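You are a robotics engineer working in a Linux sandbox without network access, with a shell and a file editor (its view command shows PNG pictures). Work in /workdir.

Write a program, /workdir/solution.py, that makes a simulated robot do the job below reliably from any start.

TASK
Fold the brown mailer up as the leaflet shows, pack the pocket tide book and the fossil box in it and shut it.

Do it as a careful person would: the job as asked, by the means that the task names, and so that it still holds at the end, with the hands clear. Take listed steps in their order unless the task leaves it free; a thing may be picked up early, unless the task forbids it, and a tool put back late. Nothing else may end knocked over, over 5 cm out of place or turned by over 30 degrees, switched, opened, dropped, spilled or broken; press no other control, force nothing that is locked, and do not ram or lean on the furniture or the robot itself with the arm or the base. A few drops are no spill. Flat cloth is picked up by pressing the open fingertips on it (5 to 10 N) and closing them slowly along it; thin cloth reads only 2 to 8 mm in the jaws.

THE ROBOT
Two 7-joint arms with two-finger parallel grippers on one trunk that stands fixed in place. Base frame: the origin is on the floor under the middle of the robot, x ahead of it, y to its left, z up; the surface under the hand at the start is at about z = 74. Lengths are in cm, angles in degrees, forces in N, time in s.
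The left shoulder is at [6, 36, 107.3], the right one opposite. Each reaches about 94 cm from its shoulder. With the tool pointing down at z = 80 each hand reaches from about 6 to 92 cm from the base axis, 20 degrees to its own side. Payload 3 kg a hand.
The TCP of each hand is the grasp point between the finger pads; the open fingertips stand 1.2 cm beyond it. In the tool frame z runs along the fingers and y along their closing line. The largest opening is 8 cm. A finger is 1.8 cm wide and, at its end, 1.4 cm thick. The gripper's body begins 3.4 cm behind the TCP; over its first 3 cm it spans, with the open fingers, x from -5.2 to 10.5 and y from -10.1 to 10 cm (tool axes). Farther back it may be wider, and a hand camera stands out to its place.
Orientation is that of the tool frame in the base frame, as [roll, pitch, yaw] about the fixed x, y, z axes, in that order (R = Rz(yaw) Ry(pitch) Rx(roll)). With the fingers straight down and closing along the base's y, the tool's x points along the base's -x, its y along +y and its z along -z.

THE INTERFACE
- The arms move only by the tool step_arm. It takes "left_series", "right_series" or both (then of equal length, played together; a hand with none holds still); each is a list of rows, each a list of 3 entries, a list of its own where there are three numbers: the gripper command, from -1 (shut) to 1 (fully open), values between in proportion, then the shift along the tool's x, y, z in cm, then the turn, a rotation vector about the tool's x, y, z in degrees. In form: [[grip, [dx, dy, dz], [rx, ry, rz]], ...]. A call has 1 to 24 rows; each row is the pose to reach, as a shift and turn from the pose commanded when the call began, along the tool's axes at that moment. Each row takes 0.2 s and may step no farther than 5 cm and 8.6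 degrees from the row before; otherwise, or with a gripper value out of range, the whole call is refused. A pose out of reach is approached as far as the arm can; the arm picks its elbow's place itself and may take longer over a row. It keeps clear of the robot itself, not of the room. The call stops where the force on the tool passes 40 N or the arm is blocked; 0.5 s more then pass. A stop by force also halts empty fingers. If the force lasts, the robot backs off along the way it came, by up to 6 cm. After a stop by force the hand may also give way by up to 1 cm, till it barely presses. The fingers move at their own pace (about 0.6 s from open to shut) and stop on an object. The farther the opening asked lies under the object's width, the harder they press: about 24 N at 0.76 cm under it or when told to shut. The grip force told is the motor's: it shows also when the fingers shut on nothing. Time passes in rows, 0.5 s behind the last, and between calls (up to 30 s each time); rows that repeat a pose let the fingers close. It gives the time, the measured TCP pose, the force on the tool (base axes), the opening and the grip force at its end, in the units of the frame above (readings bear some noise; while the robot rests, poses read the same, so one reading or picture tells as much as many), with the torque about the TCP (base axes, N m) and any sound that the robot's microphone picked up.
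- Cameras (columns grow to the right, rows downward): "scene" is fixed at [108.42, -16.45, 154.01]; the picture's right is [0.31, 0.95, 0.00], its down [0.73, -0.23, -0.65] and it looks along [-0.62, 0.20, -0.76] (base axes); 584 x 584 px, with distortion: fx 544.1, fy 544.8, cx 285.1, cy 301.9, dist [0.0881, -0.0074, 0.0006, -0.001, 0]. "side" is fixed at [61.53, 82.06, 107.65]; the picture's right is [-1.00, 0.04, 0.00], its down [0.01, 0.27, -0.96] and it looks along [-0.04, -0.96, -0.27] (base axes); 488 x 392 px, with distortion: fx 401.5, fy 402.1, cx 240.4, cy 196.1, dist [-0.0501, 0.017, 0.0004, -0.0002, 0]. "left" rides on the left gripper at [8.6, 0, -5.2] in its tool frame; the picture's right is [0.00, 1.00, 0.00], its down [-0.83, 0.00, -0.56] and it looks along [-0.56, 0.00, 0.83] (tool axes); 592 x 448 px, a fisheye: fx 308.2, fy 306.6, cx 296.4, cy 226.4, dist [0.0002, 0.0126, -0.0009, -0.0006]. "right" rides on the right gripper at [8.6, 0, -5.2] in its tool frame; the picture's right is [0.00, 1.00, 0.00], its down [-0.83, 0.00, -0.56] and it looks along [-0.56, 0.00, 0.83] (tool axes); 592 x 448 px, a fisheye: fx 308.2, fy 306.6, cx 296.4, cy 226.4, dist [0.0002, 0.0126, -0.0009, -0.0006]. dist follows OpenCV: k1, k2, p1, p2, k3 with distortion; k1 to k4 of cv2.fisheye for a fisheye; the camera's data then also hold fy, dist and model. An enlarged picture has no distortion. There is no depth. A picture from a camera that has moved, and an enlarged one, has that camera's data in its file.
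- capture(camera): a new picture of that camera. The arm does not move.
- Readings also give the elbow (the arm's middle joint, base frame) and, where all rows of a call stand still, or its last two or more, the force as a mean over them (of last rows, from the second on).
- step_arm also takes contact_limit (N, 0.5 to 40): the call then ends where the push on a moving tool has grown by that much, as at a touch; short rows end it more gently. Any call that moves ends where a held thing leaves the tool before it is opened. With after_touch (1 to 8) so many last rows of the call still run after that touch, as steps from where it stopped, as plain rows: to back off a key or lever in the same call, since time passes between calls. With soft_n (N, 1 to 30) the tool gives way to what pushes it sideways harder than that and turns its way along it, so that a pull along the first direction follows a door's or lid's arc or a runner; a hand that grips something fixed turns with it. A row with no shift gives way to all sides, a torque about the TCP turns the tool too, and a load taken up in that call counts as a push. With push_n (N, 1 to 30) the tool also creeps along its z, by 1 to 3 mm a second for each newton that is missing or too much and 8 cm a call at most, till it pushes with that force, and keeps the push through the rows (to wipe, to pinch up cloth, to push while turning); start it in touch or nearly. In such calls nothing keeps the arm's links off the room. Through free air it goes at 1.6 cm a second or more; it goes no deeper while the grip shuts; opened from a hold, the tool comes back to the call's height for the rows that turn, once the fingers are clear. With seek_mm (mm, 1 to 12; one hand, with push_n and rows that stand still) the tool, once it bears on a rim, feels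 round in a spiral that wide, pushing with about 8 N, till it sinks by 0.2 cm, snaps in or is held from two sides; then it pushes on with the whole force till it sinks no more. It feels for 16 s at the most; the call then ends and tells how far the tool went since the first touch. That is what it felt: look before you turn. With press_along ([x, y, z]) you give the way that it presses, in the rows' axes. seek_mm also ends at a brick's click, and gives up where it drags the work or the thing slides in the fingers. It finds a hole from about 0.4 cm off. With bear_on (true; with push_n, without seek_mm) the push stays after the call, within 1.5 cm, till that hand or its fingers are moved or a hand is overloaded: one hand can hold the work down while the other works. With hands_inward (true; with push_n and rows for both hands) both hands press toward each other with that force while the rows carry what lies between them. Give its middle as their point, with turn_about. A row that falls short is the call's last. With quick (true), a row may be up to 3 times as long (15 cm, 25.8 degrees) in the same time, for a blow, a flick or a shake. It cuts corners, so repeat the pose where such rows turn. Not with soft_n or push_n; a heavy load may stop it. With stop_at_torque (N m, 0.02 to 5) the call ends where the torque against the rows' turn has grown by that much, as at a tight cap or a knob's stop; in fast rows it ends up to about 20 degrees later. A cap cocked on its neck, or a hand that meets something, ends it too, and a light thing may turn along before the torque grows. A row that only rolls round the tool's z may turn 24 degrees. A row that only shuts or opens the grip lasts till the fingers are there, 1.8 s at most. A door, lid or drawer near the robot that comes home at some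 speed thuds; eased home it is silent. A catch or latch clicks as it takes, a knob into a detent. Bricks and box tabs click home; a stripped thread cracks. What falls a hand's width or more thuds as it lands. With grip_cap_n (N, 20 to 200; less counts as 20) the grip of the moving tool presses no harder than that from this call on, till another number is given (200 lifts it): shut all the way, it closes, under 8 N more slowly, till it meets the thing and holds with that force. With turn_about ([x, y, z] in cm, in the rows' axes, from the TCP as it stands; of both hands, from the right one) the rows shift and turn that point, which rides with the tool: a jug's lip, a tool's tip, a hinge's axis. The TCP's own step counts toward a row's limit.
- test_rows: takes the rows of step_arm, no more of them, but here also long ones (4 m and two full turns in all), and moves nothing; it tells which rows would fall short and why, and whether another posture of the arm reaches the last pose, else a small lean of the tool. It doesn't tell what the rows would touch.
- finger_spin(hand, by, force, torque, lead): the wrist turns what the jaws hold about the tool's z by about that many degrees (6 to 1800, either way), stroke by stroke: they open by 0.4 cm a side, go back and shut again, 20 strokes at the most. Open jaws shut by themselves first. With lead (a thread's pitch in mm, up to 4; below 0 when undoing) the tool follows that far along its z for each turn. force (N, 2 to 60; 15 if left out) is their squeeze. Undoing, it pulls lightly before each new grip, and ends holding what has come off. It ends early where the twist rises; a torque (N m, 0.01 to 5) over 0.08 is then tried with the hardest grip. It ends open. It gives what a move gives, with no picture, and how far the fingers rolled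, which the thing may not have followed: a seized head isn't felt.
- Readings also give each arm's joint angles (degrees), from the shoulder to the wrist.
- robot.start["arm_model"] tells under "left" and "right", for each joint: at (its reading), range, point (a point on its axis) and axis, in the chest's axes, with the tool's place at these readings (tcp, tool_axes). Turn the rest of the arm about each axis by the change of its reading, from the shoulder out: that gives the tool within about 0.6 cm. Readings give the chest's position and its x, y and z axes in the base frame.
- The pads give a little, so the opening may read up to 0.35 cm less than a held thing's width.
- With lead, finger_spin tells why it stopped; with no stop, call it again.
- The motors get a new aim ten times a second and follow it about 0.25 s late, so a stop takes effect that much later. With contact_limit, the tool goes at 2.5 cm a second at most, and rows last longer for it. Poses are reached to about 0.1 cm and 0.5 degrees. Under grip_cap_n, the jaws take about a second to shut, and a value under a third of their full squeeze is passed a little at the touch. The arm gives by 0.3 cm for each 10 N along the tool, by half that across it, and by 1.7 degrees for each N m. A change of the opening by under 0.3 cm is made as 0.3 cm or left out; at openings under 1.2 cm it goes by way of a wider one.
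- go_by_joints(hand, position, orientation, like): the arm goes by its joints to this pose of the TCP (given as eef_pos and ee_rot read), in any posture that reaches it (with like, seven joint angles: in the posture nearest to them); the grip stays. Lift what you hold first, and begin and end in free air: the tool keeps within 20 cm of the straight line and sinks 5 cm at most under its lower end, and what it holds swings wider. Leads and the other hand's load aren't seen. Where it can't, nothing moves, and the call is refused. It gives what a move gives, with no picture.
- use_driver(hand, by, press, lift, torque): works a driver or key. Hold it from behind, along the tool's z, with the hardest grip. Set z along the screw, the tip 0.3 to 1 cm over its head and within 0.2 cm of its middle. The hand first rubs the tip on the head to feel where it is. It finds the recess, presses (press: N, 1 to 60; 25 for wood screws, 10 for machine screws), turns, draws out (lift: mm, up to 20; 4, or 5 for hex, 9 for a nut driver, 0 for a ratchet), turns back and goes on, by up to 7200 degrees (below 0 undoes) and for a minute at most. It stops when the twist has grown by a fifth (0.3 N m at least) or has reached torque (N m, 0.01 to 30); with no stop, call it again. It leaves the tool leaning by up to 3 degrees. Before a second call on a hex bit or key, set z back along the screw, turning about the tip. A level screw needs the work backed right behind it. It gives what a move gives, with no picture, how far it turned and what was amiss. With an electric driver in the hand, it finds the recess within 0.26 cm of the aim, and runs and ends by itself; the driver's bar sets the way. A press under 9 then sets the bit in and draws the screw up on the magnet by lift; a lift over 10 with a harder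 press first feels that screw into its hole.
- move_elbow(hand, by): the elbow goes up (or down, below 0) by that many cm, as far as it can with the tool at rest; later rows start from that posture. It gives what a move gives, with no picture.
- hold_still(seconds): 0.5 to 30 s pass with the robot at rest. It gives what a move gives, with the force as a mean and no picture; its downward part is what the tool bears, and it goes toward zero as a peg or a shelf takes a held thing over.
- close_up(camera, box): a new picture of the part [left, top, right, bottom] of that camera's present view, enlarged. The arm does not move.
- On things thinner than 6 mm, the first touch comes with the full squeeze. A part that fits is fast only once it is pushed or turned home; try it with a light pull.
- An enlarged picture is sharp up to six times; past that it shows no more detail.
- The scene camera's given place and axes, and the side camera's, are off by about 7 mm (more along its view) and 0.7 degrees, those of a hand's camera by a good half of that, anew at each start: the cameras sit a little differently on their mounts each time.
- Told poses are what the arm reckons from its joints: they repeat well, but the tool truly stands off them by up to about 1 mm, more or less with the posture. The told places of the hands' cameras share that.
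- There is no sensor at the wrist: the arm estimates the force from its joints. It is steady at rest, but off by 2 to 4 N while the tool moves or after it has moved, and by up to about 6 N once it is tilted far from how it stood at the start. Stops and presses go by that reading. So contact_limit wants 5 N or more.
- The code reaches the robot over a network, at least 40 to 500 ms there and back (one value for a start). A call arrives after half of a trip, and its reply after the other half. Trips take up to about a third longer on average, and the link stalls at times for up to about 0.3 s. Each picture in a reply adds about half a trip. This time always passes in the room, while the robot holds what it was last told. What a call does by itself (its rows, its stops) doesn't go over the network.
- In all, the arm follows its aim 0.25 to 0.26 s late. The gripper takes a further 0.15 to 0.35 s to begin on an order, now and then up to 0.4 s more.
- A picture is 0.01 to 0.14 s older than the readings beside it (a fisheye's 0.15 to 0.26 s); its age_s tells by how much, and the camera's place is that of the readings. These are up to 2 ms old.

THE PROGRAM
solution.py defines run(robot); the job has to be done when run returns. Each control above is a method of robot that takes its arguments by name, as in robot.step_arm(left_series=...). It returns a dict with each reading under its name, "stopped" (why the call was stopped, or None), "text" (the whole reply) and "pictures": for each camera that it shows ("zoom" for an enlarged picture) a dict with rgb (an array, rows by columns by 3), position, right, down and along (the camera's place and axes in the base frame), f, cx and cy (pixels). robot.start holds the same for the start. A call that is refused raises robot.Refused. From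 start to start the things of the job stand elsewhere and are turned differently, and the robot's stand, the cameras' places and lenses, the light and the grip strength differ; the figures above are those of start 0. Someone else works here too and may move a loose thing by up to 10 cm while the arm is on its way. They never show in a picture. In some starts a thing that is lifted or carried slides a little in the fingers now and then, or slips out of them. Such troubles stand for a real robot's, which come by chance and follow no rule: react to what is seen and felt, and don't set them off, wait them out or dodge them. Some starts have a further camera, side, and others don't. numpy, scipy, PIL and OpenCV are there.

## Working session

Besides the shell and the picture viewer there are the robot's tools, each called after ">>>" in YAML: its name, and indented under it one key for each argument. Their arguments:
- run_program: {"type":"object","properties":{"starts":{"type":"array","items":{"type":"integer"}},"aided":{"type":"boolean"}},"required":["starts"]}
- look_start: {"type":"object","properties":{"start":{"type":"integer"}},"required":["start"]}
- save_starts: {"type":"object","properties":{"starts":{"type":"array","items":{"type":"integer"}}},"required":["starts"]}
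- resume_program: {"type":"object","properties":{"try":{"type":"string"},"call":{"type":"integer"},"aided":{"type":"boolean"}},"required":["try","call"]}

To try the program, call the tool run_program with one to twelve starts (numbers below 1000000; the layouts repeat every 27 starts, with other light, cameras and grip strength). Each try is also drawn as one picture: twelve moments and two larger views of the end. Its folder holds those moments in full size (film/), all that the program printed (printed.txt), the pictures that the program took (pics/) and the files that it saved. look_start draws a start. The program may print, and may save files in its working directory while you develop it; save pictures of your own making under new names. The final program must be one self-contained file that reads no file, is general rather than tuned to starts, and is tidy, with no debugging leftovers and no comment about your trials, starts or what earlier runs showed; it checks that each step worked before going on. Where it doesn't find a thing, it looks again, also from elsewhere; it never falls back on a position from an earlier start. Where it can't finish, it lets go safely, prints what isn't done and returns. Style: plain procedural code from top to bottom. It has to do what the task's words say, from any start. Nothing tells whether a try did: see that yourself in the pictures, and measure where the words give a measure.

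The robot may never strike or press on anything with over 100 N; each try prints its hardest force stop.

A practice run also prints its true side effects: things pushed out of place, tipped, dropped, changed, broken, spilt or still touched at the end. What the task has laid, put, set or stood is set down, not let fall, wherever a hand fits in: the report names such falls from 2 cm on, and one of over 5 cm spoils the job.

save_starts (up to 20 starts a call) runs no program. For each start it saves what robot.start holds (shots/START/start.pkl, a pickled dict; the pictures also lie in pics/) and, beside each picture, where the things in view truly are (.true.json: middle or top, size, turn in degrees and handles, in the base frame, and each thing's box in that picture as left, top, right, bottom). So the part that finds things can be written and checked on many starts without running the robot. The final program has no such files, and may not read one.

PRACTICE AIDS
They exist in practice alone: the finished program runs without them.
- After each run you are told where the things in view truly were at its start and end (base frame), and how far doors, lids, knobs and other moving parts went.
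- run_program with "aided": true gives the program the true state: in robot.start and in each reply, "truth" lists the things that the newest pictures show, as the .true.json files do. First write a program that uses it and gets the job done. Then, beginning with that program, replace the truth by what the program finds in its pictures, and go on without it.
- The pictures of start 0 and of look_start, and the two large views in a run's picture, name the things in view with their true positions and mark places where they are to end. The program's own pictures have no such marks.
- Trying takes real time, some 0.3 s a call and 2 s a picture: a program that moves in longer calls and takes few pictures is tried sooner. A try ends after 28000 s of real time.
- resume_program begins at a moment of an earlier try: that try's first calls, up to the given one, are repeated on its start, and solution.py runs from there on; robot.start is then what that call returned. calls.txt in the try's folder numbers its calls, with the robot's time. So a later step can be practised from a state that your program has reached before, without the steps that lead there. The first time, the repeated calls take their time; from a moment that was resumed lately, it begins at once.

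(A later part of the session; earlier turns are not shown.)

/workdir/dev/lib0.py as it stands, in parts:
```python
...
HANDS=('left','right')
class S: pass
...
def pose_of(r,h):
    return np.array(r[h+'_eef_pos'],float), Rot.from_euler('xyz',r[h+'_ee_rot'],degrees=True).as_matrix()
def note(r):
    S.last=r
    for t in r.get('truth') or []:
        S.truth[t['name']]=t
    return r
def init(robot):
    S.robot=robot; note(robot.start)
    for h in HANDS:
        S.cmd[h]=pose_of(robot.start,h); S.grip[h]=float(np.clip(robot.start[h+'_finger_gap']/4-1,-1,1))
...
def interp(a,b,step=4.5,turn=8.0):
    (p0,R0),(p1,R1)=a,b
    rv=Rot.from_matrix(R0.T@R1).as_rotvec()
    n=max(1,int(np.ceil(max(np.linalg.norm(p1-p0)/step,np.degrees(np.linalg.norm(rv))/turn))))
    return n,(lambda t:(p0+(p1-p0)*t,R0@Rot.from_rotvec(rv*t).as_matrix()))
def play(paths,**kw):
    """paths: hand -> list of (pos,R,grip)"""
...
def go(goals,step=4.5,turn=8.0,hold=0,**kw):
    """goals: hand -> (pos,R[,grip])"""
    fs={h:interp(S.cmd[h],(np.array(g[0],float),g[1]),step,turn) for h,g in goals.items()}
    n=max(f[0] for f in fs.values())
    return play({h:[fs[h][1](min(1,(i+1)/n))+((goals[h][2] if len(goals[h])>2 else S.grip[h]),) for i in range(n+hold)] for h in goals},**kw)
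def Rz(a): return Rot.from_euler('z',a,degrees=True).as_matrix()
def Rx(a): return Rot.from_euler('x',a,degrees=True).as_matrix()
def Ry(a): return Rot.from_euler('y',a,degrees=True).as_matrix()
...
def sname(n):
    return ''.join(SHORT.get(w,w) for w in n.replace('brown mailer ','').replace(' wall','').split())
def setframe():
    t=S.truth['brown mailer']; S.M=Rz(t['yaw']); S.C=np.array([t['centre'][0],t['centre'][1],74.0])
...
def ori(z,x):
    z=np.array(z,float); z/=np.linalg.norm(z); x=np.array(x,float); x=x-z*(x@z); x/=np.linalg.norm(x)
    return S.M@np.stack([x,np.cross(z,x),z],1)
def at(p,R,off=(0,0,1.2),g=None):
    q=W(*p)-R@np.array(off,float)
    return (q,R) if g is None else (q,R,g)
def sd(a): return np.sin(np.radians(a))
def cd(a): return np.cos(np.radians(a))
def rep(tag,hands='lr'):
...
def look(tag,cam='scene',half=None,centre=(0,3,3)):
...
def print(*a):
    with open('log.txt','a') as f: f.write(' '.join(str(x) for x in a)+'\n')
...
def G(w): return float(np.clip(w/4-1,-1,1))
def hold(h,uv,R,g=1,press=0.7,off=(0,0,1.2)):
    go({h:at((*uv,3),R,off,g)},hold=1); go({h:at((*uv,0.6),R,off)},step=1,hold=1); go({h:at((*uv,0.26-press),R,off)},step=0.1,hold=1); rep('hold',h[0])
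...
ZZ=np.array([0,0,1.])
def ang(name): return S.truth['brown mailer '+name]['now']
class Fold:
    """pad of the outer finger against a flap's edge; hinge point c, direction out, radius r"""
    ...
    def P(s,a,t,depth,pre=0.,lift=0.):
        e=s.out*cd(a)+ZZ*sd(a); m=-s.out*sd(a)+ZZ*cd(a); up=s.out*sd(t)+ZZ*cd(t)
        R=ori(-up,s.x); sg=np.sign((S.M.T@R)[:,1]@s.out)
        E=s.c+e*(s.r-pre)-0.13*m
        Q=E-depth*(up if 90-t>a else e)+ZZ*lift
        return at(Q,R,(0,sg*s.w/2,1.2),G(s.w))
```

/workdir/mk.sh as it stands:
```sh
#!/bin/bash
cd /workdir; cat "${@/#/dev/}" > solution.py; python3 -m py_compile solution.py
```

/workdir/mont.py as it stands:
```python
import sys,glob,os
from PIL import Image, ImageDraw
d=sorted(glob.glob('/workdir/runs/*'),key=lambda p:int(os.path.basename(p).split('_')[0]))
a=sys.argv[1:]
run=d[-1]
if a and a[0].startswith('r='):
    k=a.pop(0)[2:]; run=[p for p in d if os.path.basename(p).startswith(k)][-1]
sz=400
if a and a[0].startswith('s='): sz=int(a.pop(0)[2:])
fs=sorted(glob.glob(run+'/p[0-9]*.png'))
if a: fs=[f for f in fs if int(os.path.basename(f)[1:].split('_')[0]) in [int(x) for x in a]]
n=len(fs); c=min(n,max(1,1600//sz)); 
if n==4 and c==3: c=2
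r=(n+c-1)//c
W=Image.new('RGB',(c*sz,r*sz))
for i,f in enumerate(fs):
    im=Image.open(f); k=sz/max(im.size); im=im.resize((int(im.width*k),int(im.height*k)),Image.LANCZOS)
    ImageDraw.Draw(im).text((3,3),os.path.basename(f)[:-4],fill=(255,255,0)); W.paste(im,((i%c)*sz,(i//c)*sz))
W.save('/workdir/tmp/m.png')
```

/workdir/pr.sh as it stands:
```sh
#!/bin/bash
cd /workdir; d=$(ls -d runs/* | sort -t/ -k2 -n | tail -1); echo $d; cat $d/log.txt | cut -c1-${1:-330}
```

View /workdir/tmp/m.png

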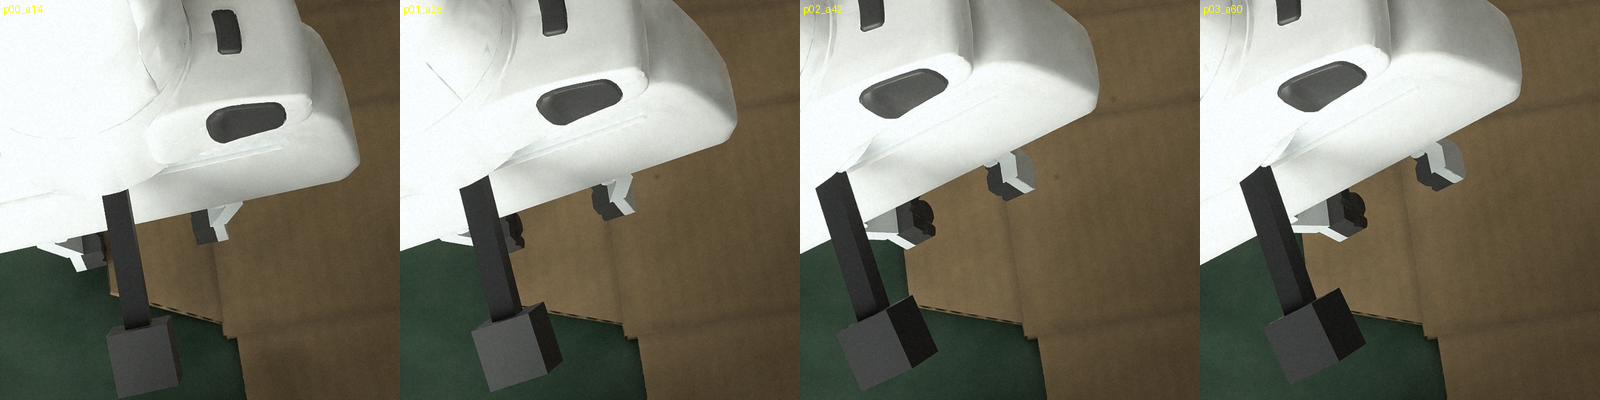

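```bash
cd /workdir && cat > dev/e10.py <<'EOF'
def run(robot):
    init(robot); setframe()
    RL=ori((sd(20),0,-cd(20)),(-1,0,0))
    go({'right':at((12,-8,10),ori((0,0,-1),(0,1,0)))})
    hold('left',(-6,-7.2),RL,g=G(4),off=(0.9,0,1.2),press=1.0)
    F=Fold('right',(8.4,-7.8),(1,0),(0,1,0),5.1,w=5); h='right'; t0=3.5; z0=0.08
    go({h:F.P(0,t0,0,-0.8,3)},hold=1); go({h:F.P(0,t0,0,-0.8,0.4)},step=1,hold=1); go({h:F.P(0,t0,0,-0.8,z0)},step=0.1)
    go({h:F.P(0,t0,0,0.55,z0)},step=0.12,hold=1); rep('touch')
    T=lambda a: np.interp(a,[0,45,60],[t0,t0,20]); D=lambda a: np.interp(a,[0,5,45,60],[-z0,-z0,-z0,0.9]); PR=lambda a: np.interp(a,[0,45,58],[0.55,0.55,0])
    box=(9,-7,2)
    for a0,a1 in ((0,20),(20,44),(44,60)):
        play({h:[F.P(a,T(a),D(a),PR(a)) for a in list(np.arange(a0+2,a1+0.1,2))+[a1]]}); rep(f'a{a1}'); look(f'a{a1}','right')
    cur=60
    for top in (60,75,90,115,140):
        if top>cur:
            play({h:[F.P(a,20,0.9) for a in list(np.arange(cur+5,top+0.1,5))+[top,top]]}); rep(f'a{top}','r'); look(f'a{top}','right')
        cur=max(20,top-70)
        play({h:[F.P(a,20,0.9) for a in list(np.arange(top-5,cur-0.1,-5))+[cur,cur]]}); rep(f'rel{top}','r'); look(f'rel{top}','right')
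    robot.hold_still(seconds=30); look('later','right')
    p,R=S.cmd[h]; go({h:(p+[0,0,6],R)})
    R=ori((0,0,-1),(0,1,0))
    for tag,uv,z in (('desk',(19,-13),0),('card',(12,0),0.26)):
        go({h:at((*uv,7),R,g=-1)}); go({h:at((*uv,z+0.4),R)},step=1,hold=1); go({h:at((*uv,z-0.3),R)},step=0.08,hold=2); rep(tag+' press','r')
        go({h:at((uv[0]-1.5,uv[1],z-0.3),R)},step=0.15); rep(tag+' slide-','r')
        go({h:at((uv[0],uv[1],z-0.3),R)},step=0.15); rep(tag+' slide+','r')
        go({h:at((*uv,7),R)})
    look('f','right')
    p,R=S.cmd['left']; go({'left':(p+[0,0,8],R)}); go({'left':(p+[0,15,15],R)})
    R=ori((0,0,-1),(0,1,0)); uv=(0,0); z=0.26
    go({h:at((*uv,7),R,g=1)}); go({h:at((*uv,z+0.4),R)},step=1,hold=1); go({h:at((*uv,z-0.3),R)},step=0.08,hold=2); rep('drag press','r'); look('d0','right')
    go({h:at((0,-2,z-0.3),R)},step=0.15); rep('drag-','r'); look('d1','right')
    go({h:at((0,0,z-0.3),R)},step=0.15); rep('drag+','r'); look('d2','right')
    go({h:at((0,0,z-0.3),Rz(10)@R)},turn=1); rep('turn','r'); look('d3','right')
    go({h:at((*uv,7),R)})
EOF
./mk.sh lib0.py e10.py
```

```text
(no output)
```

>>> run_program:
  starts: [0]
  aided: true

```text
start 0: the program ran to its end; ended at 151 s after 61 calls; force stops 1, the hardest at 78 N; side effects: none; picture: runs/017_start0/film.png
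truly, at the start (base frame, cm): brown mailer middle [49.6, 3.9, 74.1], turned -98.0 degrees; pocket tide book middle [64.6, 28.4, 75.6], turned 113.0 degrees; brown mailer inside top [50.0, 3.8, 74.3], turned -98.0 degrees; fossil box middle [55.1, -28.9, 75.6], turned -147.0 degrees; brown mailer left inner wall middle [52.2, 22.0, 74.1], turned to 0.0 degrees (shut 90.0, open 0.0); brown mailer left wall top middle [51.7, 18.8, 74.1], turned to 0.0 degrees (shut 90.0, open 0.0); brown mailer left outer wall middle [51.3, 15.5, 74.1], turned to -0.0 degrees (shut 90.0, open 0.0); brown mailer left back ear middle [59.5, 13.5, 74.1], turned to 0.0 degrees (shut 90.0, open 0.0); loan board middle [64.6, 28.4, 74.4], turned 29.0 degrees; brown mailer left front ear middle [42.8, 15.9, 74.1], turned to -0.0 degrees (shut 90.0, open 0.0); brown mailer left lid wing middle [67.9, 11.1, 74.1], turned to 0.0 degrees (shut 90.0, open 0.0); brown mailer right back ear middle [56.4, -8.2, 74.1], turned to 0.0 degrees (shut 90.0, open 0.0); brown mailer back wall middle [58.1, 2.6, 74.1], turned to -0.0 degrees (shut 90.0, open 0.0); brown mailer right lid wing middle [65.1, -8.4, 74.1], turned to 0.0 degrees (shut 90.0, open 0.0); brown mailer right inner wall middle [46.9, -14.3, 74.1], turned to 0.0 degrees (shut 90.0, open 0.0); brown mailer right wall top middle [47.4, -11.1, 74.1], turned to 0.0 degrees (shut 90.0, open 0.0)
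truly, at the end (base frame, cm): brown mailer middle [49.9, 4.3, 74.2], turned -97.0 degrees; pocket tide book middle [64.6, 28.4, 75.6], turned 113.0 degrees; brown mailer inside top [50.3, 4.3, 74.3], turned -97.0 degrees; fossil box middle [55.1, -28.9, 75.6], turned -147.0 degrees; brown mailer front wall middle [41.4, 5.4, 74.2], turned to 0.0 degrees (shut 90.0, open 0.0); brown mailer back wall middle [58.4, 3.2, 74.2], turned to -0.0 degrees (shut 90.0, open 0.0); brown mailer right front ear middle [40.3, -4.1, 76.4], turned to 62.9 degrees (shut 90.0, open 0.0); brown mailer right outer wall middle [48.4, -7.4, 74.2], turned to 0.0 degrees (shut 90.0, open 0.0); brown mailer left outer wall middle [51.4, 16.0, 74.2], turned to 0.0 degrees (shut 90.0, open 0.0); brown mailer right back ear middle [56.9, -7.6, 74.2], turned to 0.0 degrees (shut 90.0, open 0.0); brown mailer left front ear middle [42.9, 16.3, 74.2], turned to 0.0 degrees (shut 90.0, open 0.0); brown mailer left back ear middle [59.7, 14.2, 74.2], turned to 0.0 degrees (shut 90.0, open 0.0); brown mailer right wall top middle [48.0, -10.6, 74.2], turned to 0.1 degrees (shut 90.0, open 0.0); brown mailer left wall top middle [51.8, 19.3, 74.2], turned to -0.0 degrees (shut 90.0, open 0.0); brown mailer lid middle [66.8, 2.2, 74.1], turned to 0.0 degrees (shut 90.0, open 0.0); brown mailer left inner wall middle [52.2, 22.5, 74.2], turned to -0.0 degrees (shut 90.0, open 0.0)
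truly, parts that move: brown mailer left inner wall turns from 90 (shut) to 0 (open) degrees: 0 at the start, 0 to 0 on the way, -0 at the end; brown mailer left wall top turns from 90 (shut) to 0 (open) degrees: 0 at the start, 0 to 0 on the way, -0 at the end; brown mailer left outer wall turns from 90 (shut) to 0 (open) degrees: -0 at the start, -0 to -0 on the way, 0 at the end; brown mailer left back ear turns from 90 (shut) to 0 (open) degrees: 0 at the start, 0 to 0 on the way, 0 at the end; brown mailer left front ear turns from 90 (shut) to 0 (open) degrees: -0 at the start, -0 to -0 on the way, 0 at the end; brown mailer left lid wing turns from 90 (shut) to 0 (open) degrees: 0 at the start, 0 to 0 on the way, 0 at the end; brown mailer right back ear turns from 90 (shut) to 0 (open) degrees: 0 at the start, 0 to 0 on the way, 0 at the end; brown mailer back wall turns from 90 (shut) to 0 (open) degrees: -0 at the start, -0 to -0 on the way, -0 at the end
```

```bash
cd /workdir && ./pr.sh 200 && python3 mont.py s=530 0 1 2
```

```text
runs/017_start0
hold: | l err[ 0.03 -0.03  0.98] F[ 0.9 -6.1 29. ] g3.99
touch: | l err[-0.04  0.03  0.98] F[-1.1 -5.6 28.3] g3.99 | r err[ 0.52 -0.04 -0.  ] F[15.7  2.3  0.5] g5.25
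a20: | l err[-0.06  0.04  0.98] F[-1.7 -5.5 27.9] g3.99 | r err[ 0.5  -0.02  0.05] F[12.6  0.9  1.3] g5.25
  [0 a20] M[0.  0.  0.2] y-98.0 t0 Rfear=18
a44: | l err[-0.07  0.05  0.98] F[-1.8 -5.1 28.2] g3.99 | r err[ 0.44 -0.01  0.2 ] F[13.3  0.2  7.3] g5.21
  [1 a44] M[0.  0.  0.2] y-98.0 t0 Rfear=41
a60: | l err[-0.07  0.05  0.98] F[-2.  -4.6 28.3] g3.99 | r err[0.54 0.01 0.68] F[17.3 -3.9 18.6] g5.18
  [2 a60] M[0.  0.  0.2] y-98.0 t0 Rfear=54
rel60: | r err[ 0.48 -0.01  0.06] F[11.3  0.5  3.3] g5.21
  [3 rel60] M[-0.1  -0.01  0.2 ] y-98.0 t0 Rfear=9
a75: | r err[0.23 0.01 0.91] F[12.1 -4.1 24.9] g5.0
  [4 a75] M[-0.1  -0.01  0.2 ] y-98.0 t0 Rfear=73
rel75: | r err[ 0.46 -0.01  0.06] F[13.   0.5  2. ] g5.21
  [5 rel75] M[-0.1  -0.01  0.2 ] y-98.0 t0 Rfear=9
a90: | r err[0.05 0.02 0.98] F[ 4.4 -2.5 25. ] g4.87
  [6 a90] M[-0.1  -0.01  0.2 ] y-98.0 t0 Rfear=88
rel90: | r err[0.41 0.01 0.05] F[12.6  2.8  2.9] g5.21
  [7 rel90] M[-0.1  -0.01  0.2 ] y-98.0 t0 Rfear=9
  !! right hand out of reach, approached as far as the arm can: row 19 (row 19: the arm would meet the other arm; short by 0.5 cm and 0.0 degrees)
a115: | r err[0. 0. 0.] F[ 1.9  0.1 -1.6] g5.0
  [8 a115] M[-0.11  0.09  0.2 ] y-98.0 t0 Rfear=107
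rel115: | r err[-0.04 -0.03  0.03] F[0.8 0.4 0.3] g5.0
  [9 rel115] M[-0.11  0.09  0.2 ] y-98.0 t0 Rfear=56
  !! right hand out of reach, approached as far as the arm can: row 14 (row 14: the arm would meet the other arm; short by 0.5 cm and 0.0 degrees)
a140: | r err[0. 0. 0.] F[ 3.5  0.2 -0.5] g5.0
  [10 a140] M[-0.11  0.09  0.2 ] y-98.0 t0 Rfear=108
  !! right hand out of reach, approached as far as the arm can: row 1 (row 1: the arm would meet the other arm; short by 1.9 cm and 0.0 degrees)
rel140: | r err[0. 0. 0.] F[ 3.5  0.1 -0.6] g5.0
  [11 rel140] M[-0.11  0.09  0.2 ] y-98.0 t0 Rfear=108
  [12 later] M[-0.11  0.09  0.2 ] y-98.0 t0 Rfear=108
  !! right hand out of reach, approached as far as the arm can: row 1 (row 1: the arm would meet the other arm; short by 3.0 cm and 0.0 degrees)
desk press: | r err[-0.06 -0.11  0.32] F[ 2.2 -0.9  8.8] g0.0
  !! stopped in row 5 (right hand): the force on the tool passed its limit at 78 N (the readings are from after the stop); the commanded pose is now the measured one
desk slide-: | r err[0. 0. 0.] F[ 0.6  0.4 -2.5] g1.01
desk slide+: | r err[-0.31  0.01  0.31] F[-3.3 -2.4  9.3] g0.0
card press: | r err[-0.14  0.01  0.35] F[ 3.8 -0.8  9.5] g0.0
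card slide-: | r err[-0.1   0.15  0.34] F[7.4 0.5 7.8] g0.0
card slide+: | r err[-0.46  0.14  0.36] F[-3.1 -0.7  8.5] g0.0
  [13 f] M[-0.42  0.14  0.2 ] y-99.0 t0 Rfear=63
drag press: | r err[-0.16  0.05  0.36] F[ 3.8 -1.1  7.6] g7.98
  [14 d0] M[-0.42  0.14  0.1 ] y-99.0 t0 Rfear=63
drag-: | r err[-0.21  0.18  0.34] F[0.4 3.  6.6] g7.98
  [15 d1] M[-0.41 -1.37  0.1 ] y-99.0 t0 Rfear=63
drag+: | r err[-0.31 -0.14  0.34] F[ 0.6 -3.4  6.5] g7.98
  [16 d2] M[-0.51  0.03  0.1 ] y-99.0 t0 Rfear=63
turn: | r err[-0.29  0.03  0.34] F[ 1.9 -1.   7.8] g7.98
  [17 d3] M[-0.44  0.24  0.1 ] y-97.0 t0 Rfear=63
```

```bash
cd /workdir && cat >> dev/lib0.py <<'EOF'
def stuck(F,amax,pre=0.55,t0=3.5,z0=0.08,a0=0,step=3):
    h=F.h
    go({h:F.P(a0,t0,0,-0.8,3)},hold=1); go({h:F.P(a0,t0,0,-0.8,0.4)},step=1,hold=1); go({h:F.P(a0,t0,0,-0.8,z0)},step=0.1)
    go({h:F.P(a0,t0,0,pre,z0)},step=0.12,hold=1); rep('touch',h[0])
    def P(a,pre):
        p,R,g=F.P(a,t0,0,pre); return (p+S.M@(-F.out*sd(a)+ZZ*cd(a))*z0,R,g)
    play({h:[P(a,pre) for a in list(np.linspace(a0,amax,int((amax-a0)/step)+1)[1:])+[amax]]}); rep(f'a{amax}',h[0])
    return P
EOF
cat > dev/e11.py <<'EOF'
def run(robot):
    init(robot); setframe()
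    RL=ori((sd(22),0,-cd(22)),(-1,0,0))
    go({'right':at((12,-8,10),ori((0,0,-1),(0,1,0)))})
    hold('left',(-7,-7.2),RL,g=G(4),off=(0.9,0,1.2),press=0.9)
    F=Fold('right',(8.4,-7.8),(1,0),(0,1,0),5.1,w=5); h='right'; N='right front ear'
    for top in (35,50):
        P=stuck(F,top,a0=0); look(f'a{top}','right')
        play({h:[P(top,p) for p in (0.3,0,-0.5,-1,-1)]}); look(f'rel{top}','right')
        if ang(N)>4: break
    else:
        P=stuck(F,70,a0=ang(N)); look(f'a70','right')
        play({h:[P(70,p) for p in (0.3,0,-0.5,-1,-1)]}); look(f'rel70','right')
    F.w=5
    a=ang(N)
    if a<12:
        P=stuck(F,70,a0=a); look(f'a70','right')
        play({h:[P(70,p) for p in (0.3,0,-0.5,-1,-1)]}); look(f'rel70','right')
    R=ori((-sd(15),0,-cd(15)),(1,0,0)); o=(-0.9,0,1.2); r=4.3
    Q=lambda b,rr=r: at((8.4+rr*cd(b)+0.13*sd(b),-7.8,max(0.6,0.13+rr*sd(b)-0.13*cd(b))),R,o,-1)
    go({h:at((16,-7.8,7),R,o,-1)}); go({h:at((14.5,-7.8,0.6),R,o,-1)},step=2,hold=1); go({h:Q(5)},step=0.5)
    cur=5
    for top in (75,90,110,130,150,165):
        play({h:[Q(b) for b in list(np.arange(cur+5,top+0.1,5))+[top]]}); rep(f'a{top}','r'); look(f'a{top}','right')
        cur=max(5,top-80)
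        play({h:[Q(b) for b in list(np.arange(top-5,cur-0.1,-5))+[cur]]}); rep(f'rel{top}','r'); look(f'rel{top}','right')
    for i in range(3):
        robot.hold_still(seconds=10); look('later','right')
    play({h:[Q(b) for b in list(np.arange(cur+5,top+0.1,5))+[top]]}); robot.hold_still(seconds=30); look('held','right')
    play({h:[Q(b) for b in list(np.arange(top-5,cur-0.1,-5))+[cur]]}); look(f'rel{top}','right')
EOF
./mk.sh lib0.py e11.py
```

```text
(no output)
```

>>> run_program:
  starts: [0]
  aided: true

```text
start 0: the program ran to its end; ended at 184 s after 58 calls; force stops 0; side effects: mailer is still touched; mailer front is still touched; picture: runs/018_start0/film.png
truly, at the start (base frame, cm): brown mailer middle [49.6, 3.9, 74.1], turned -98.0 degrees; pocket tide book middle [64.6, 28.4, 75.6], turned 113.0 degrees; brown mailer inside top [50.0, 3.8, 74.3], turned -98.0 degrees; fossil box middle [55.1, -28.9, 75.6], turned -147.0 degrees; brown mailer left inner wall middle [52.2, 22.0, 74.1], turned to 0.0 degrees (shut 90.0, open 0.0); brown mailer left wall top middle [51.7, 18.8, 74.1], turned to 0.0 degrees (shut 90.0, open 0.0); brown mailer left outer wall middle [51.3, 15.5, 74.1], turned to -0.0 degrees (shut 90.0, open 0.0); brown mailer left back ear middle [59.5, 13.5, 74.1], turned to 0.0 degrees (shut 90.0, open 0.0); loan board middle [64.6, 28.4, 74.4], turned 29.0 degrees; brown mailer left front ear middle [42.8, 15.9, 74.1], turned to -0.0 degrees (shut 90.0, open 0.0); brown mailer left lid wing middle [67.9, 11.1, 74.1], turned to 0.0 degrees (shut 90.0, open 0.0); brown mailer right back ear middle [56.4, -8.2, 74.1], turned to 0.0 degrees (shut 90.0, open 0.0); brown mailer back wall middle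 [58.1, 2.6, 74.1], turned to -0.0 degrees (shut 90.0, open 0.0); brown mailer right lid wing middle [65.1, -8.4, 74.1], turned to 0.0 degrees (shut 90.0, open 0.0); brown mailer right inner wall middle [46.9, -14.3, 74.1], turned to 0.0 degrees (shut 90.0, open 0.0); brown mailer right wall top middle [47.4, -11.1, 74.1], turned to 0.0 degrees (shut 90.0, open 0.0)
truly, at the end (base frame, cm): brown mailer middle [49.6, 4.0, 74.2], turned -99.0 degrees; pocket tide book middle [64.6, 28.4, 75.6], turned 113.0 degrees; brown mailer inside top [50.0, 3.9, 74.3], turned -99.0 degrees; fossil box middle [55.1, -28.9, 75.6], turned -147.0 degrees; brown mailer right front ear middle [40.0, -2.8, 76.6], turned to 98.6 degrees (shut 90.0, open 0.0); brown mailer left front ear middle [42.9, 16.1, 74.2], turned to 0.0 degrees (shut 90.0, open 0.0); brown mailer front wall middle [41.2, 5.2, 74.1], turned to -0.0 degrees (shut 90.0, open 0.0); brown mailer left outer wall middle [51.4, 15.6, 74.2], turned to 0.0 degrees (shut 90.0, open 0.0); brown mailer right outer wall middle [47.9, -7.7, 74.2], turned to -0.0 degrees (shut 90.0, open 0.0); brown mailer right wall top middle [47.4, -11.0, 74.2], turned to -0.0 degrees (shut 90.0, open 0.0); brown mailer left wall top middle [51.9, 18.9, 74.2], turned to -0.0 degrees (shut 90.0, open 0.0); brown mailer right inner wall middle [46.9, -14.1, 74.2], turned to -0.0 degrees (shut 90.0, open 0.0); brown mailer left inner wall middle [52.4, 22.1, 74.2], turned to -0.0 degrees (shut 90.0, open 0.0); brown mailer left back ear middle [59.6, 13.6, 74.2], turned to 0.0 degrees (shut 90.0, open 0.0); brown mailer right back ear middle [56.4, -8.2, 74.2], turned to -0.0 degrees (shut 90.0, open 0.0); brown mailer back wall middle [58.1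, 2.7, 74.2], turned to -0.0 degrees (shut 90.0, open 0.0)
truly, parts that move: brown mailer left inner wall turns from 90 (shut) to 0 (open) degrees: 0 at the start, 0 to 0 on the way, -0 at the end; brown mailer left wall top turns from 90 (shut) to 0 (open) degrees: 0 at the start, 0 to 0 on the way, -0 at the end; brown mailer left outer wall turns from 90 (shut) to 0 (open) degrees: -0 at the start, -0 to -0 on the way, 0 at the end; brown mailer left back ear turns from 90 (shut) to 0 (open) degrees: 0 at the start, 0 to 0 on the way, 0 at the end; brown mailer left front ear turns from 90 (shut) to 0 (open) degrees: -0 at the start, -0 to -0 on the way, 0 at the end; brown mailer left lid wing turns from 90 (shut) to 0 (open) degrees: 0 at the start, 0 to 0 on the way, 0 at the end; brown mailer right back ear turns from 90 (shut) to 0 (open) degrees: 0 at the start, 0 to 0 on the way, -0 at the end; brown mailer back wall turns from 90 (shut) to 0 (open) degrees: -0 at the start, -0 to -0 on the way, -0 at the end
```

```bash
cd /workdir && ./pr.sh 200
```

```text
runs/018_start0
hold: | l err[ 0.06 -0.03  0.89] F[ 1.6 -5.4 26.2] g4.03
touch: | r err[ 0.49 -0.03  0.01] F[15.8  0.7 -0.5] g5.25
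a35: | r err[ 0.49 -0.02  0.12] F[11.9  0.5  4.2] g5.25
  [0 a35] M[-0.1  -0.01  0.2 ] y-98.0 t0 Rfear=32
  [1 rel35] M[-0.1  -0.01  0.2 ] y-98.0 t0 Rfear=12
touch: | r err[ 0.43 -0.01 -0.05] F[14.6  1.7  0.3] g5.25
a70: | r err[0.14 0.01 0.57] F[ 9.7 -1.8 13.8] g5.11
  [2 a70] M[-0.1  -0.01  0.2 ] y-99.0 t0 Rfear=69
  !! right hand out of reach, approached as far as the arm can: row 4 (row 4: the arm would meet the other arm; short by 0.4 cm and 0.0 degrees)
  [3 rel70] M[-0.1  -0.01  0.2 ] y-99.0 t0 Rfear=35
a75: | r err[0.   0.01 0.01] F[ 2.7 -0.  -1.6] g0.0
  [4 a75] M[-0.1  -0.01  0.2 ] y-99.0 t0 Rfear=75
rel75: | r err[ 0.01  0.01 -0.01] F[0.9 1.  0.8] g0.0
  [5 rel75] M[-0.1  -0.01  0.2 ] y-99.0 t0 Rfear=39
a90: | r err[ 0.02  0.04 -0.02] F[ 3.7  1.4 -1.1] g0.0
  [6 a90] M[-0.1  -0.01  0.2 ] y-99.0 t0 Rfear=89
rel90: | r err[ 0.01 -0.02  0.04] F[ 1.6  0.1 -1.6] g0.0
  [7 rel90] M[-0.1  -0.01  0.2 ] y-99.0 t0 Rfear=46
a110: | r err[0.03 0.   0.06] F[ 2.2 -0.5  0.7] g0.0
  [8 a110] M[-0.1  -0.01  0.2 ] y-99.0 t0 Rfear=109
rel110: | r err[-0.   -0.02  0.05] F[ 1.9 -1.2 -0.3] g0.0
  [9 rel110] M[-0.1  -0.01  0.2 ] y-99.0 t0 Rfear=57
a130: | r err[-0.04  0.05  0.01] F[1.9 1.9 1.1] g0.0
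  [10 a130] M[-0.1  -0.01  0.2 ] y-99.0 t0 Rfear=130
rel130: | r err[-0.02  0.07 -0.01] F[0.2 0.6 0.2] g0.0
  [11 rel130] M[-0.1  -0.01  0.2 ] y-99.0 t0 Rfear=68
a150: | r err[0.01 0.04 0.01] F[3.5 0.8 1.3] g0.0
  [12 a150] M[-0.1  -0.01  0.2 ] y-99.0 t0 Rfear=150
rel150: | r err[ 0.01  0.01 -0.01] F[ 2.3  0.4 -1.8] g0.0
  [13 rel150] M[-0.1  -0.01  0.2 ] y-99.0 t0 Rfear=81
a165: | r err[-0.01  0.06  0.07] F[3.6 0.2 0.7] g0.0
  [14 a165] M[-0.1  -0.01  0.2 ] y-99.0 t0 Rfear=165
rel165: | r err[-0.01  0.06 -0.01] F[ 1.1 -1.9 -2.3] g0.0
  [15 rel165] M[-0.1  -0.01  0.2 ] y-99.0 t0 Rfear=91
  [16 later] M[-0.1  -0.01  0.2 ] y-99.0 t0 Rfear=91
  [17 later] M[-0.1  -0.01  0.2 ] y-99.0 t0 Rfear=91
  [18 later] M[-0.1  -0.01  0.2 ] y-99.0 t0 Rfear=91
  [19 held] M[-0.1  -0.01  0.2 ] y-99.0 t0 Rfear=165
  [20 rel165] M[-0.1  -0.01  0.2 ] y-99.0 t0 Rfear=99
```

```bash
cd /workdir && cat >> dev/lib0.py <<'EOF'
SG={'left':-1,'right':1}
def side(h,t,fwd=0):
    """closing line along v, camera outward, leaning outward by t and toward +v by fwd"""
    s=SG[h]; return S.M@Rx(-fwd)@S.M.T@ori((-s*sd(t),0,-cd(t)),(s,0,0))
def across(t=0,fwd=0):
    """closing line along u, camera to the front, leaning toward +u by t and toward +v by fwd"""
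    return S.M@Ry(t)@S.M.T@ori((0,-sd(fwd),-cd(fwd)),(0,-1,0))
def Qp(c,out,a,rad,nrm):
    out=np.array([*out,0.]); return np.array([*c,0.13])+(out*cd(a)+ZZ*sd(a))*rad+(-out*sd(a)+ZZ*cd(a))*nrm
def overfold(r,top,pre=0.45,z0=0.1,step=4):
    out=[]
    for a in np.linspace(0,top,int(top/step)+1):
        rad=r-np.interp(a,[0,15,95,120,150],[pre*0.6,pre,pre,0.3,1.0]); nrm=np.interp(a,[95,125],[z0-0.13,-0.13])
        out.append((a,rad,nrm))
    return out
def up(h,dz=8):
    p,R=S.cmd[h]; return (p+[0,0,dz],R)
def angs(*names): return ' '.join(f"{sname(n)}={ang(n):.0f}" for n in names)
def crease(jobs,r,top,watch,pre=0.45,z0=0.1,dwell=0):
    """jobs: hand -> (hinge point, out, R(a), contact offset, grip)"""
    def P(h,a,rad,nrm,dz=0):
        c,out,Rf,o,g=jobs[h]; return at(Qp(c,out,a,rad,nrm)+ZZ*dz,Rf(a),o,g)
    n0=z0-0.13
    go({h:P(h,0,r+0.8,n0,3) for h in jobs},hold=1); go({h:P(h,0,r+0.8,n0,0.35) for h in jobs},step=1,hold=1)
    go({h:P(h,0,r+0.8,n0) for h in jobs},step=0.1); go({h:P(h,0,r-pre*0.6,n0) for h in jobs},step=0.12,hold=1); rep('touch')
    pl=overfold(r,top,pre,z0)[1:]
    k=int(np.ceil(len(pl)/4))
    for i in range(0,len(pl),k):
        q=play({h:[P(h,*x) for x in pl[i:i+k]+pl[i:i+k][-1:]] for h in jobs}); rep(f'a{pl[i:i+k][-1][0]:.0f}'); watch()
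        if q['stopped']: break
    for i in range(int(dwell/30)): S.robot.hold_still(seconds=30)
    play({h:[P(h,a,r-1,-0.13) for a in np.arange(top-8,top-95,-8)]+[P(h,top-95,r+d,-1.0) for d in (0,1.5,3)] for h in jobs})
EOF
cat > dev/e12.py <<'EOF'
def run(robot):
    init(robot); setframe()
    w=lambda: look('w','scene',14,(0,17,3))
    go({'right':at((8,27,10),side('right',15),g=G(4))})
    hold('left',(-5,17),side('left',22),off=(0.9,0,1.2),press=0.9)
    R=side('right',15,4); sg=np.sign((S.M.T@R)[1,1])
    crease({'right':((4,22.35),(0,1),lambda a:R,(0.9,sg*2,1.2),G(4))},5.1,172,w,dwell=30); w()
    go({'left':up('left'),'right':up('right',4)}); setframe()
    go({h:at((SG[h]*14,18,10),side(h,3),g=-1) for h in HANDS})
    crease({h:((SG[h]*7.55,18),(SG[h],0),lambda a,h=h:side(h,np.interp(a,[60,130],[3.5,18])),(-0.9,0,1.2),-1) for h in HANDS},4.95,160,w,z0=0.11); w()
    go({h:at((SG[h]*20,10,14),side(h,10),g=-1) for h in HANDS}); w()
EOF
./mk.sh lib0.py e12.py
```

```text
(no output)
```

>>> run_program:
  starts: [0]
  aided: true

```text
start 0: the program ran to its end; ended at 101 s after 37 calls; force stops 0; side effects: none; picture: runs/019_start0/film.png
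truly, at the start (base frame, cm): brown mailer middle [49.6, 3.9, 74.1], turned -98.0 degrees; pocket tide book middle [64.6, 28.4, 75.6], turned 113.0 degrees; brown mailer inside top [50.0, 3.8, 74.3], turned -98.0 degrees; fossil box middle [55.1, -28.9, 75.6], turned -147.0 degrees; brown mailer left inner wall middle [52.2, 22.0, 74.1], turned to 0.0 degrees (shut 90.0, open 0.0); brown mailer left wall top middle [51.7, 18.8, 74.1], turned to 0.0 degrees (shut 90.0, open 0.0); brown mailer left outer wall middle [51.3, 15.5, 74.1], turned to -0.0 degrees (shut 90.0, open 0.0); brown mailer left back ear middle [59.5, 13.5, 74.1], turned to 0.0 degrees (shut 90.0, open 0.0); loan board middle [64.6, 28.4, 74.4], turned 29.0 degrees; brown mailer left front ear middle [42.8, 15.9, 74.1], turned to -0.0 degrees (shut 90.0, open 0.0); brown mailer left lid wing middle [67.9, 11.1, 74.1], turned to 0.0 degrees (shut 90.0, open 0.0); brown mailer right back ear middle [56.4, -8.2, 74.1], turned to 0.0 degrees (shut 90.0, open 0.0); brown mailer back wall middle [58.1, 2.6, 74.1], turned to -0.0 degrees (shut 90.0, open 0.0); brown mailer right lid wing middle [65.1, -8.4, 74.1], turned to 0.0 degrees (shut 90.0, open 0.0); brown mailer right inner wall middle [46.9, -14.3, 74.1], turned to 0.0 degrees (shut 90.0, open 0.0); brown mailer right wall top middle [47.4, -11.1, 74.1], turned to 0.0 degrees (shut 90.0, open 0.0)
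truly, at the end (base frame, cm): brown mailer middle [49.5, 3.8, 74.1], turned -99.0 degrees; pocket tide book middle [64.6, 28.4, 75.6], turned 113.0 degrees; brown mailer inside top [49.9, 3.8, 74.3], turned -99.0 degrees; fossil box middle [55.1, -28.9, 75.6], turned -147.0 degrees; loan board middle [64.6, 28.4, 74.4], turned 29.0 degrees; brown mailer right back ear middle [56.2, -8.3, 74.2], turned to 0.4 degrees (shut 90.0, open 0.0); brown mailer left back ear middle [59.6, 13.4, 74.2], turned to 0.0 degrees (shut 90.0, open 0.0); brown mailer right inner wall middle [46.7, -14.3, 74.2], turned to 0.0 degrees (shut 90.0, open 0.0); brown mailer left inner wall middle [52.4, 21.9, 74.2], turned to -0.0 degrees (shut 90.0, open 0.0); loan board middle [55.1, -28.9, 74.4], turned 116.0 degrees; brown mailer right wall top middle [47.2, -11.1, 74.2], turned to 0.0 degrees (shut 90.0, open 0.0); brown mailer left wall top middle [51.9, 18.7, 74.2], turned to -0.0 degrees (shut 90.0, open 0.0); brown mailer left lid wing middle [68.0, 10.9, 74.2], turned to 1.2 degrees (shut 90.0, open 0.0); brown mailer right lid wing middle [64.9, -8.6, 74.2], turned to 1.3 degrees (shut 90.0, open 0.0); brown mailer right outer wall middle [47.7, -7.8, 74.2], turned to 0.1 degrees (shut 90.0, open 0.0); brown mailer left outer wall middle [51.4, 15.5, 74.2], turned to 0.1 degrees (shut 90.0, open 0.0)
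truly, parts that move: brown mailer left inner wall turns from 90 (shut) to 0 (open) degrees: 0 at the start, 0 to 0 on the way, -0 at the end; brown mailer left wall top turns from 90 (shut) to 0 (open) degrees: 0 at the start, 0 to 0 on the way, -0 at the end; brown mailer left outer wall turns from 90 (shut) to 0 (open) degrees: -0 at the start, -0 to 0.1 on the way, 0.1 at the end; brown mailer left back ear turns from 90 (shut) to 0 (open) degrees: 0 at the start, 0 to 0 on the way, 0 at the end; brown mailer left front ear turns from 90 (shut) to 0 (open) degrees: -0 at the start, -0 to -0 on the way, -0 at the end; brown mailer left lid wing turns from 90 (shut) to 0 (open) degrees: 0 at the start, 0 to 1.2 on the way, 1.2 at the end; brown mailer right back ear turns from 90 (shut) to 0 (open) degrees: 0 at the start, 0 to 0.4 on the way, 0.4 at the end; brown mailer back wall turns from 90 (shut) to 0 (open) degrees: -0 at the start, -0 to -0 on the way, -0 at the end
```

```bash
cd /workdir; ./pr.sh 200; python3 mont.py s=320 0 1 2 3 4 5 6 7 8 10
```

```text
runs/019_start0
hold: | l err[0.07 0.04 0.87] F[-1.3 -4.7 17.5] g7.98
touch: | l err[0.09 0.03 0.87] F[-1.2 -5.2 17.6] g7.98 | r err[0.12 0.07 0.22] F[2.8 3.1 1.1] g4.03
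a44: | l err[0.09 0.03 0.87] F[-1.2 -5.  17.5] g7.98 | r err[ 0.05 -0.04  0.07] F[ 1.6  0.5 -0.9] g3.99
  [0 w] M[0.  0.  0.2] y-99.0 t0 
a88: | l err[0.1  0.03 0.87] F[-1.1 -5.1 17.7] g7.98 | r err[ 0.07 -0.06  0.06] F[ 0.2  0.8 -1.7] g3.99
  [1 w] M[0.  0.  0.2] y-99.0 t0 
a132: | l err[0.1  0.03 0.87] F[-1.  -5.  17.6] g7.98 | r err[ 0.08 -0.07  0.01] F[2.5 2.2 0.1] g3.99
  [2 w] M[0.  0.  0.2] y-99.0 t0 
a172: | l err[0.1  0.03 0.87] F[-1.  -4.8 17.5] g7.98 | r err[ 0.1  -0.05  0.01] F[ 1.9  1.4 -0.6] g3.99
  [3 w] M[0.  0.  0.2] y-99.0 t0 
  [4 w] M[0.  0.  0.2] y-99.0 t0 
touch: | l err[-0.4   0.01 -0.02] F[-7.4 -1.2 -0.7] g0.0 | r err[ 0.44 -0.   -0.01] F[10.8  0.4 -0.6] g0.0
a40: | l err[ 0.08 -0.04 -0.04] F[ 0.3 -1.8 -0.9] g0.0 | r err[ 0.07 -0.02  0.01] F[ 1.5 -0.2 -3.4] g0.0
  [5 w] M[0.1  0.02 0.1 ] y-99.0 t0 Llidwing=1 Rlidwing=1
a80: | l err[ 0.01  0.04 -0.05] F[ 0.8 -1.  -1.2] g0.0 | r err[ 0.06 -0.06  0.02] F[ 1.4  0.4 -2.1] g0.0
  [6 w] M[0.1  0.02 0.1 ] y-99.0 t0 Llidwing=1 Rlidwing=1
a120: | l err[ 0.02  0.03 -0.05] F[-0.6 -0.1 -0.7] g0.0 | r err[ 0.12 -0.02  0.  ] F[ 2.6  1.1 -0.6] g0.0
  [7 w] M[0.1  0.02 0.1 ] y-99.0 t0 Llidwing=1 Rlidwing=1
a160: | l err[ 0.05  0.01 -0.04] F[ 0.5 -0.4 -0.3] g0.0 | r err[ 0.07 -0.01  0.02] F[2.8 1.7 1.4] g0.0
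  [8 w] M[0.1  0.02 0.1 ] y-99.0 t0 Llidwing=1 Rlidwing=1
  [9 w] M[0.1  0.02 0.1 ] y-99.0 t0 Llidwing=1 Rlidwing=1
  [10 w] M[0.1  0.02 0.1 ] y-99.0 t0 Llidwing=1 Rlidwing=1
```

View /workdir/tmp/m.png

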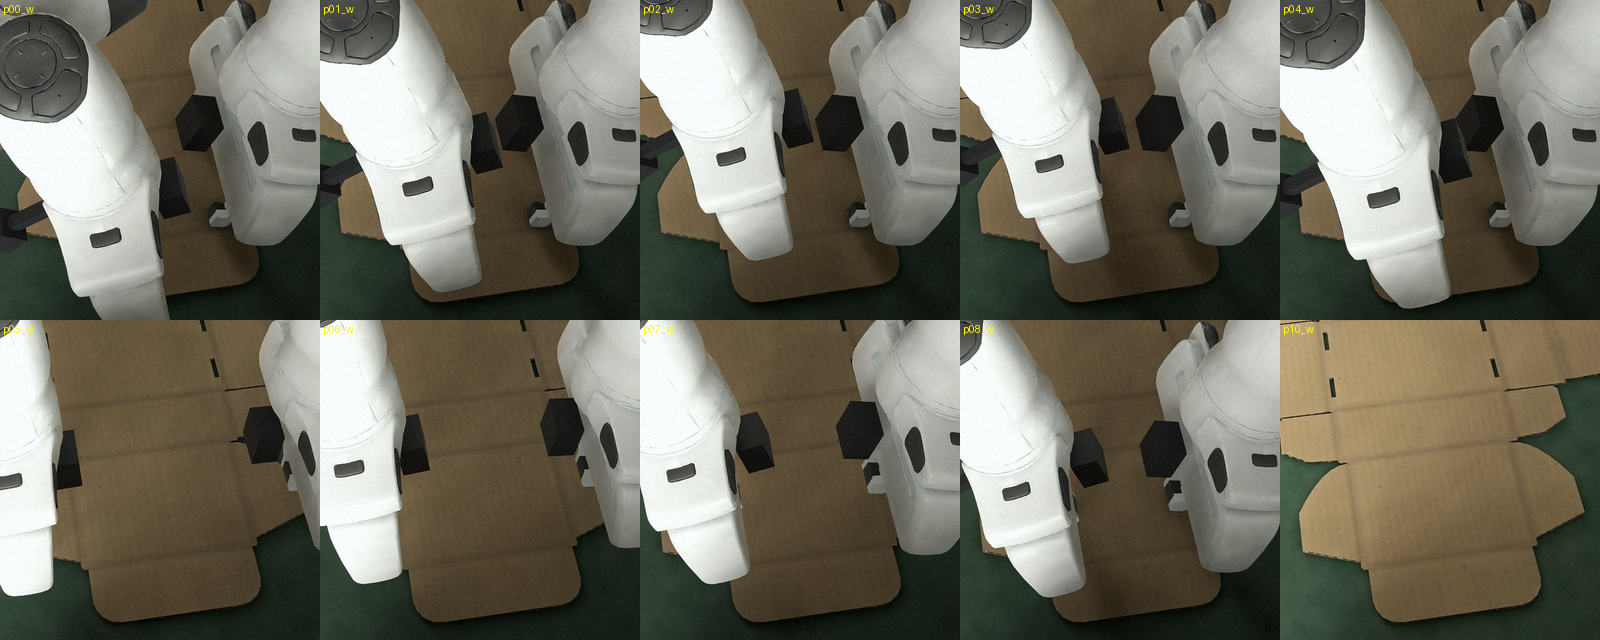

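```bash
cd /workdir && cat > dev/e13.py <<'EOF'
def trial(tag,h,c,out,R,o,g,r,pre,z0,name,top=30,st=5):
    P=lambda a,rad,dz=0: at(Qp(c,out,a,rad,z0-0.13)+ZZ*dz,R,o,g)
    go({h:P(0,r+0.8,3)},hold=1); go({h:P(0,r+0.8,0.35)},step=1,hold=1); go({h:P(0,r+0.8)},step=0.1,hold=1); rep(tag+' down','r'); go({h:P(0,r-pre)},step=0.12,hold=1); rep(tag+' touch','r')
    for a in range(st,top+1,st):
        play({h:[P(a-st/2,r-pre),P(a,r-pre)]}); e=S.M.T@(pose_of(S.last,h)[0]-S.cmd[h][0]); f=S.M.T@np.array(S.last[h+'_wrist_force'])
        q=note(S.robot.capture(camera=h)); print('   ',a,ang(name),e,f.round(1))
        if ang(name)<a*0.4: break
    play({h:[P(a,r+d,1) for d in (0,1)]})
def run(robot):
    init(robot); setframe(); h='right'
    go({'right':at((14,18,10),side('right',3),g=-1)})
    hold('left',(-5,17),side('left',22),off=(0.9,0,1.2),press=0.9)
    N='right lid wing'
    trial('x3.5',h,(7.55,18),(1,0),side(h,3.5),(-0.9,0,1.2),-1,5.1,0.35,0.11,N,top=25)
    trial('x0',h,(7.55,18),(1,0),side(h,0),(-0.9,0,1.2),-1,5.1,0.35,0.0,N,top=25)
    go({h:at((16,18,6),side(h,0))})
    R=across(3.5); sg=np.sign((S.M.T@R)[0,1])
    trial('pad',h,(7.55,18),(1,0),R,(0,sg*2.5,1.2),G(5),5.1,0.45,0.08,N,top=40)
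    # support function of the fingertip
    go({h:at((19,14,6),side(h,0),g=-1)})
    for tag,R in [('x%d'%t,side(h,t)) for t in (0,-10,-20,-35,20)]+[('y%d'%t,side(h,0,t)) for t in (10,20)]+[('xy',side(h,15,15))]:
        L=S.M.T@R; cs=np.array([[x,y,1.2] for x in(-.9,.9) for y in(-1.4,1.4)]); o=cs[np.argmin((cs@L.T)[:,2])]
        go({h:at((19,14,0.6),R,o,-1)},hold=1); go({h:at((19,14,-0.3),R,o,-1)},step=0.08,hold=2); rep(tag,'r'); go({h:at((19,14,1.5),R,o,-1)})
EOF
./mk.sh lib0.py e13.py
```

```text
(no output)
```

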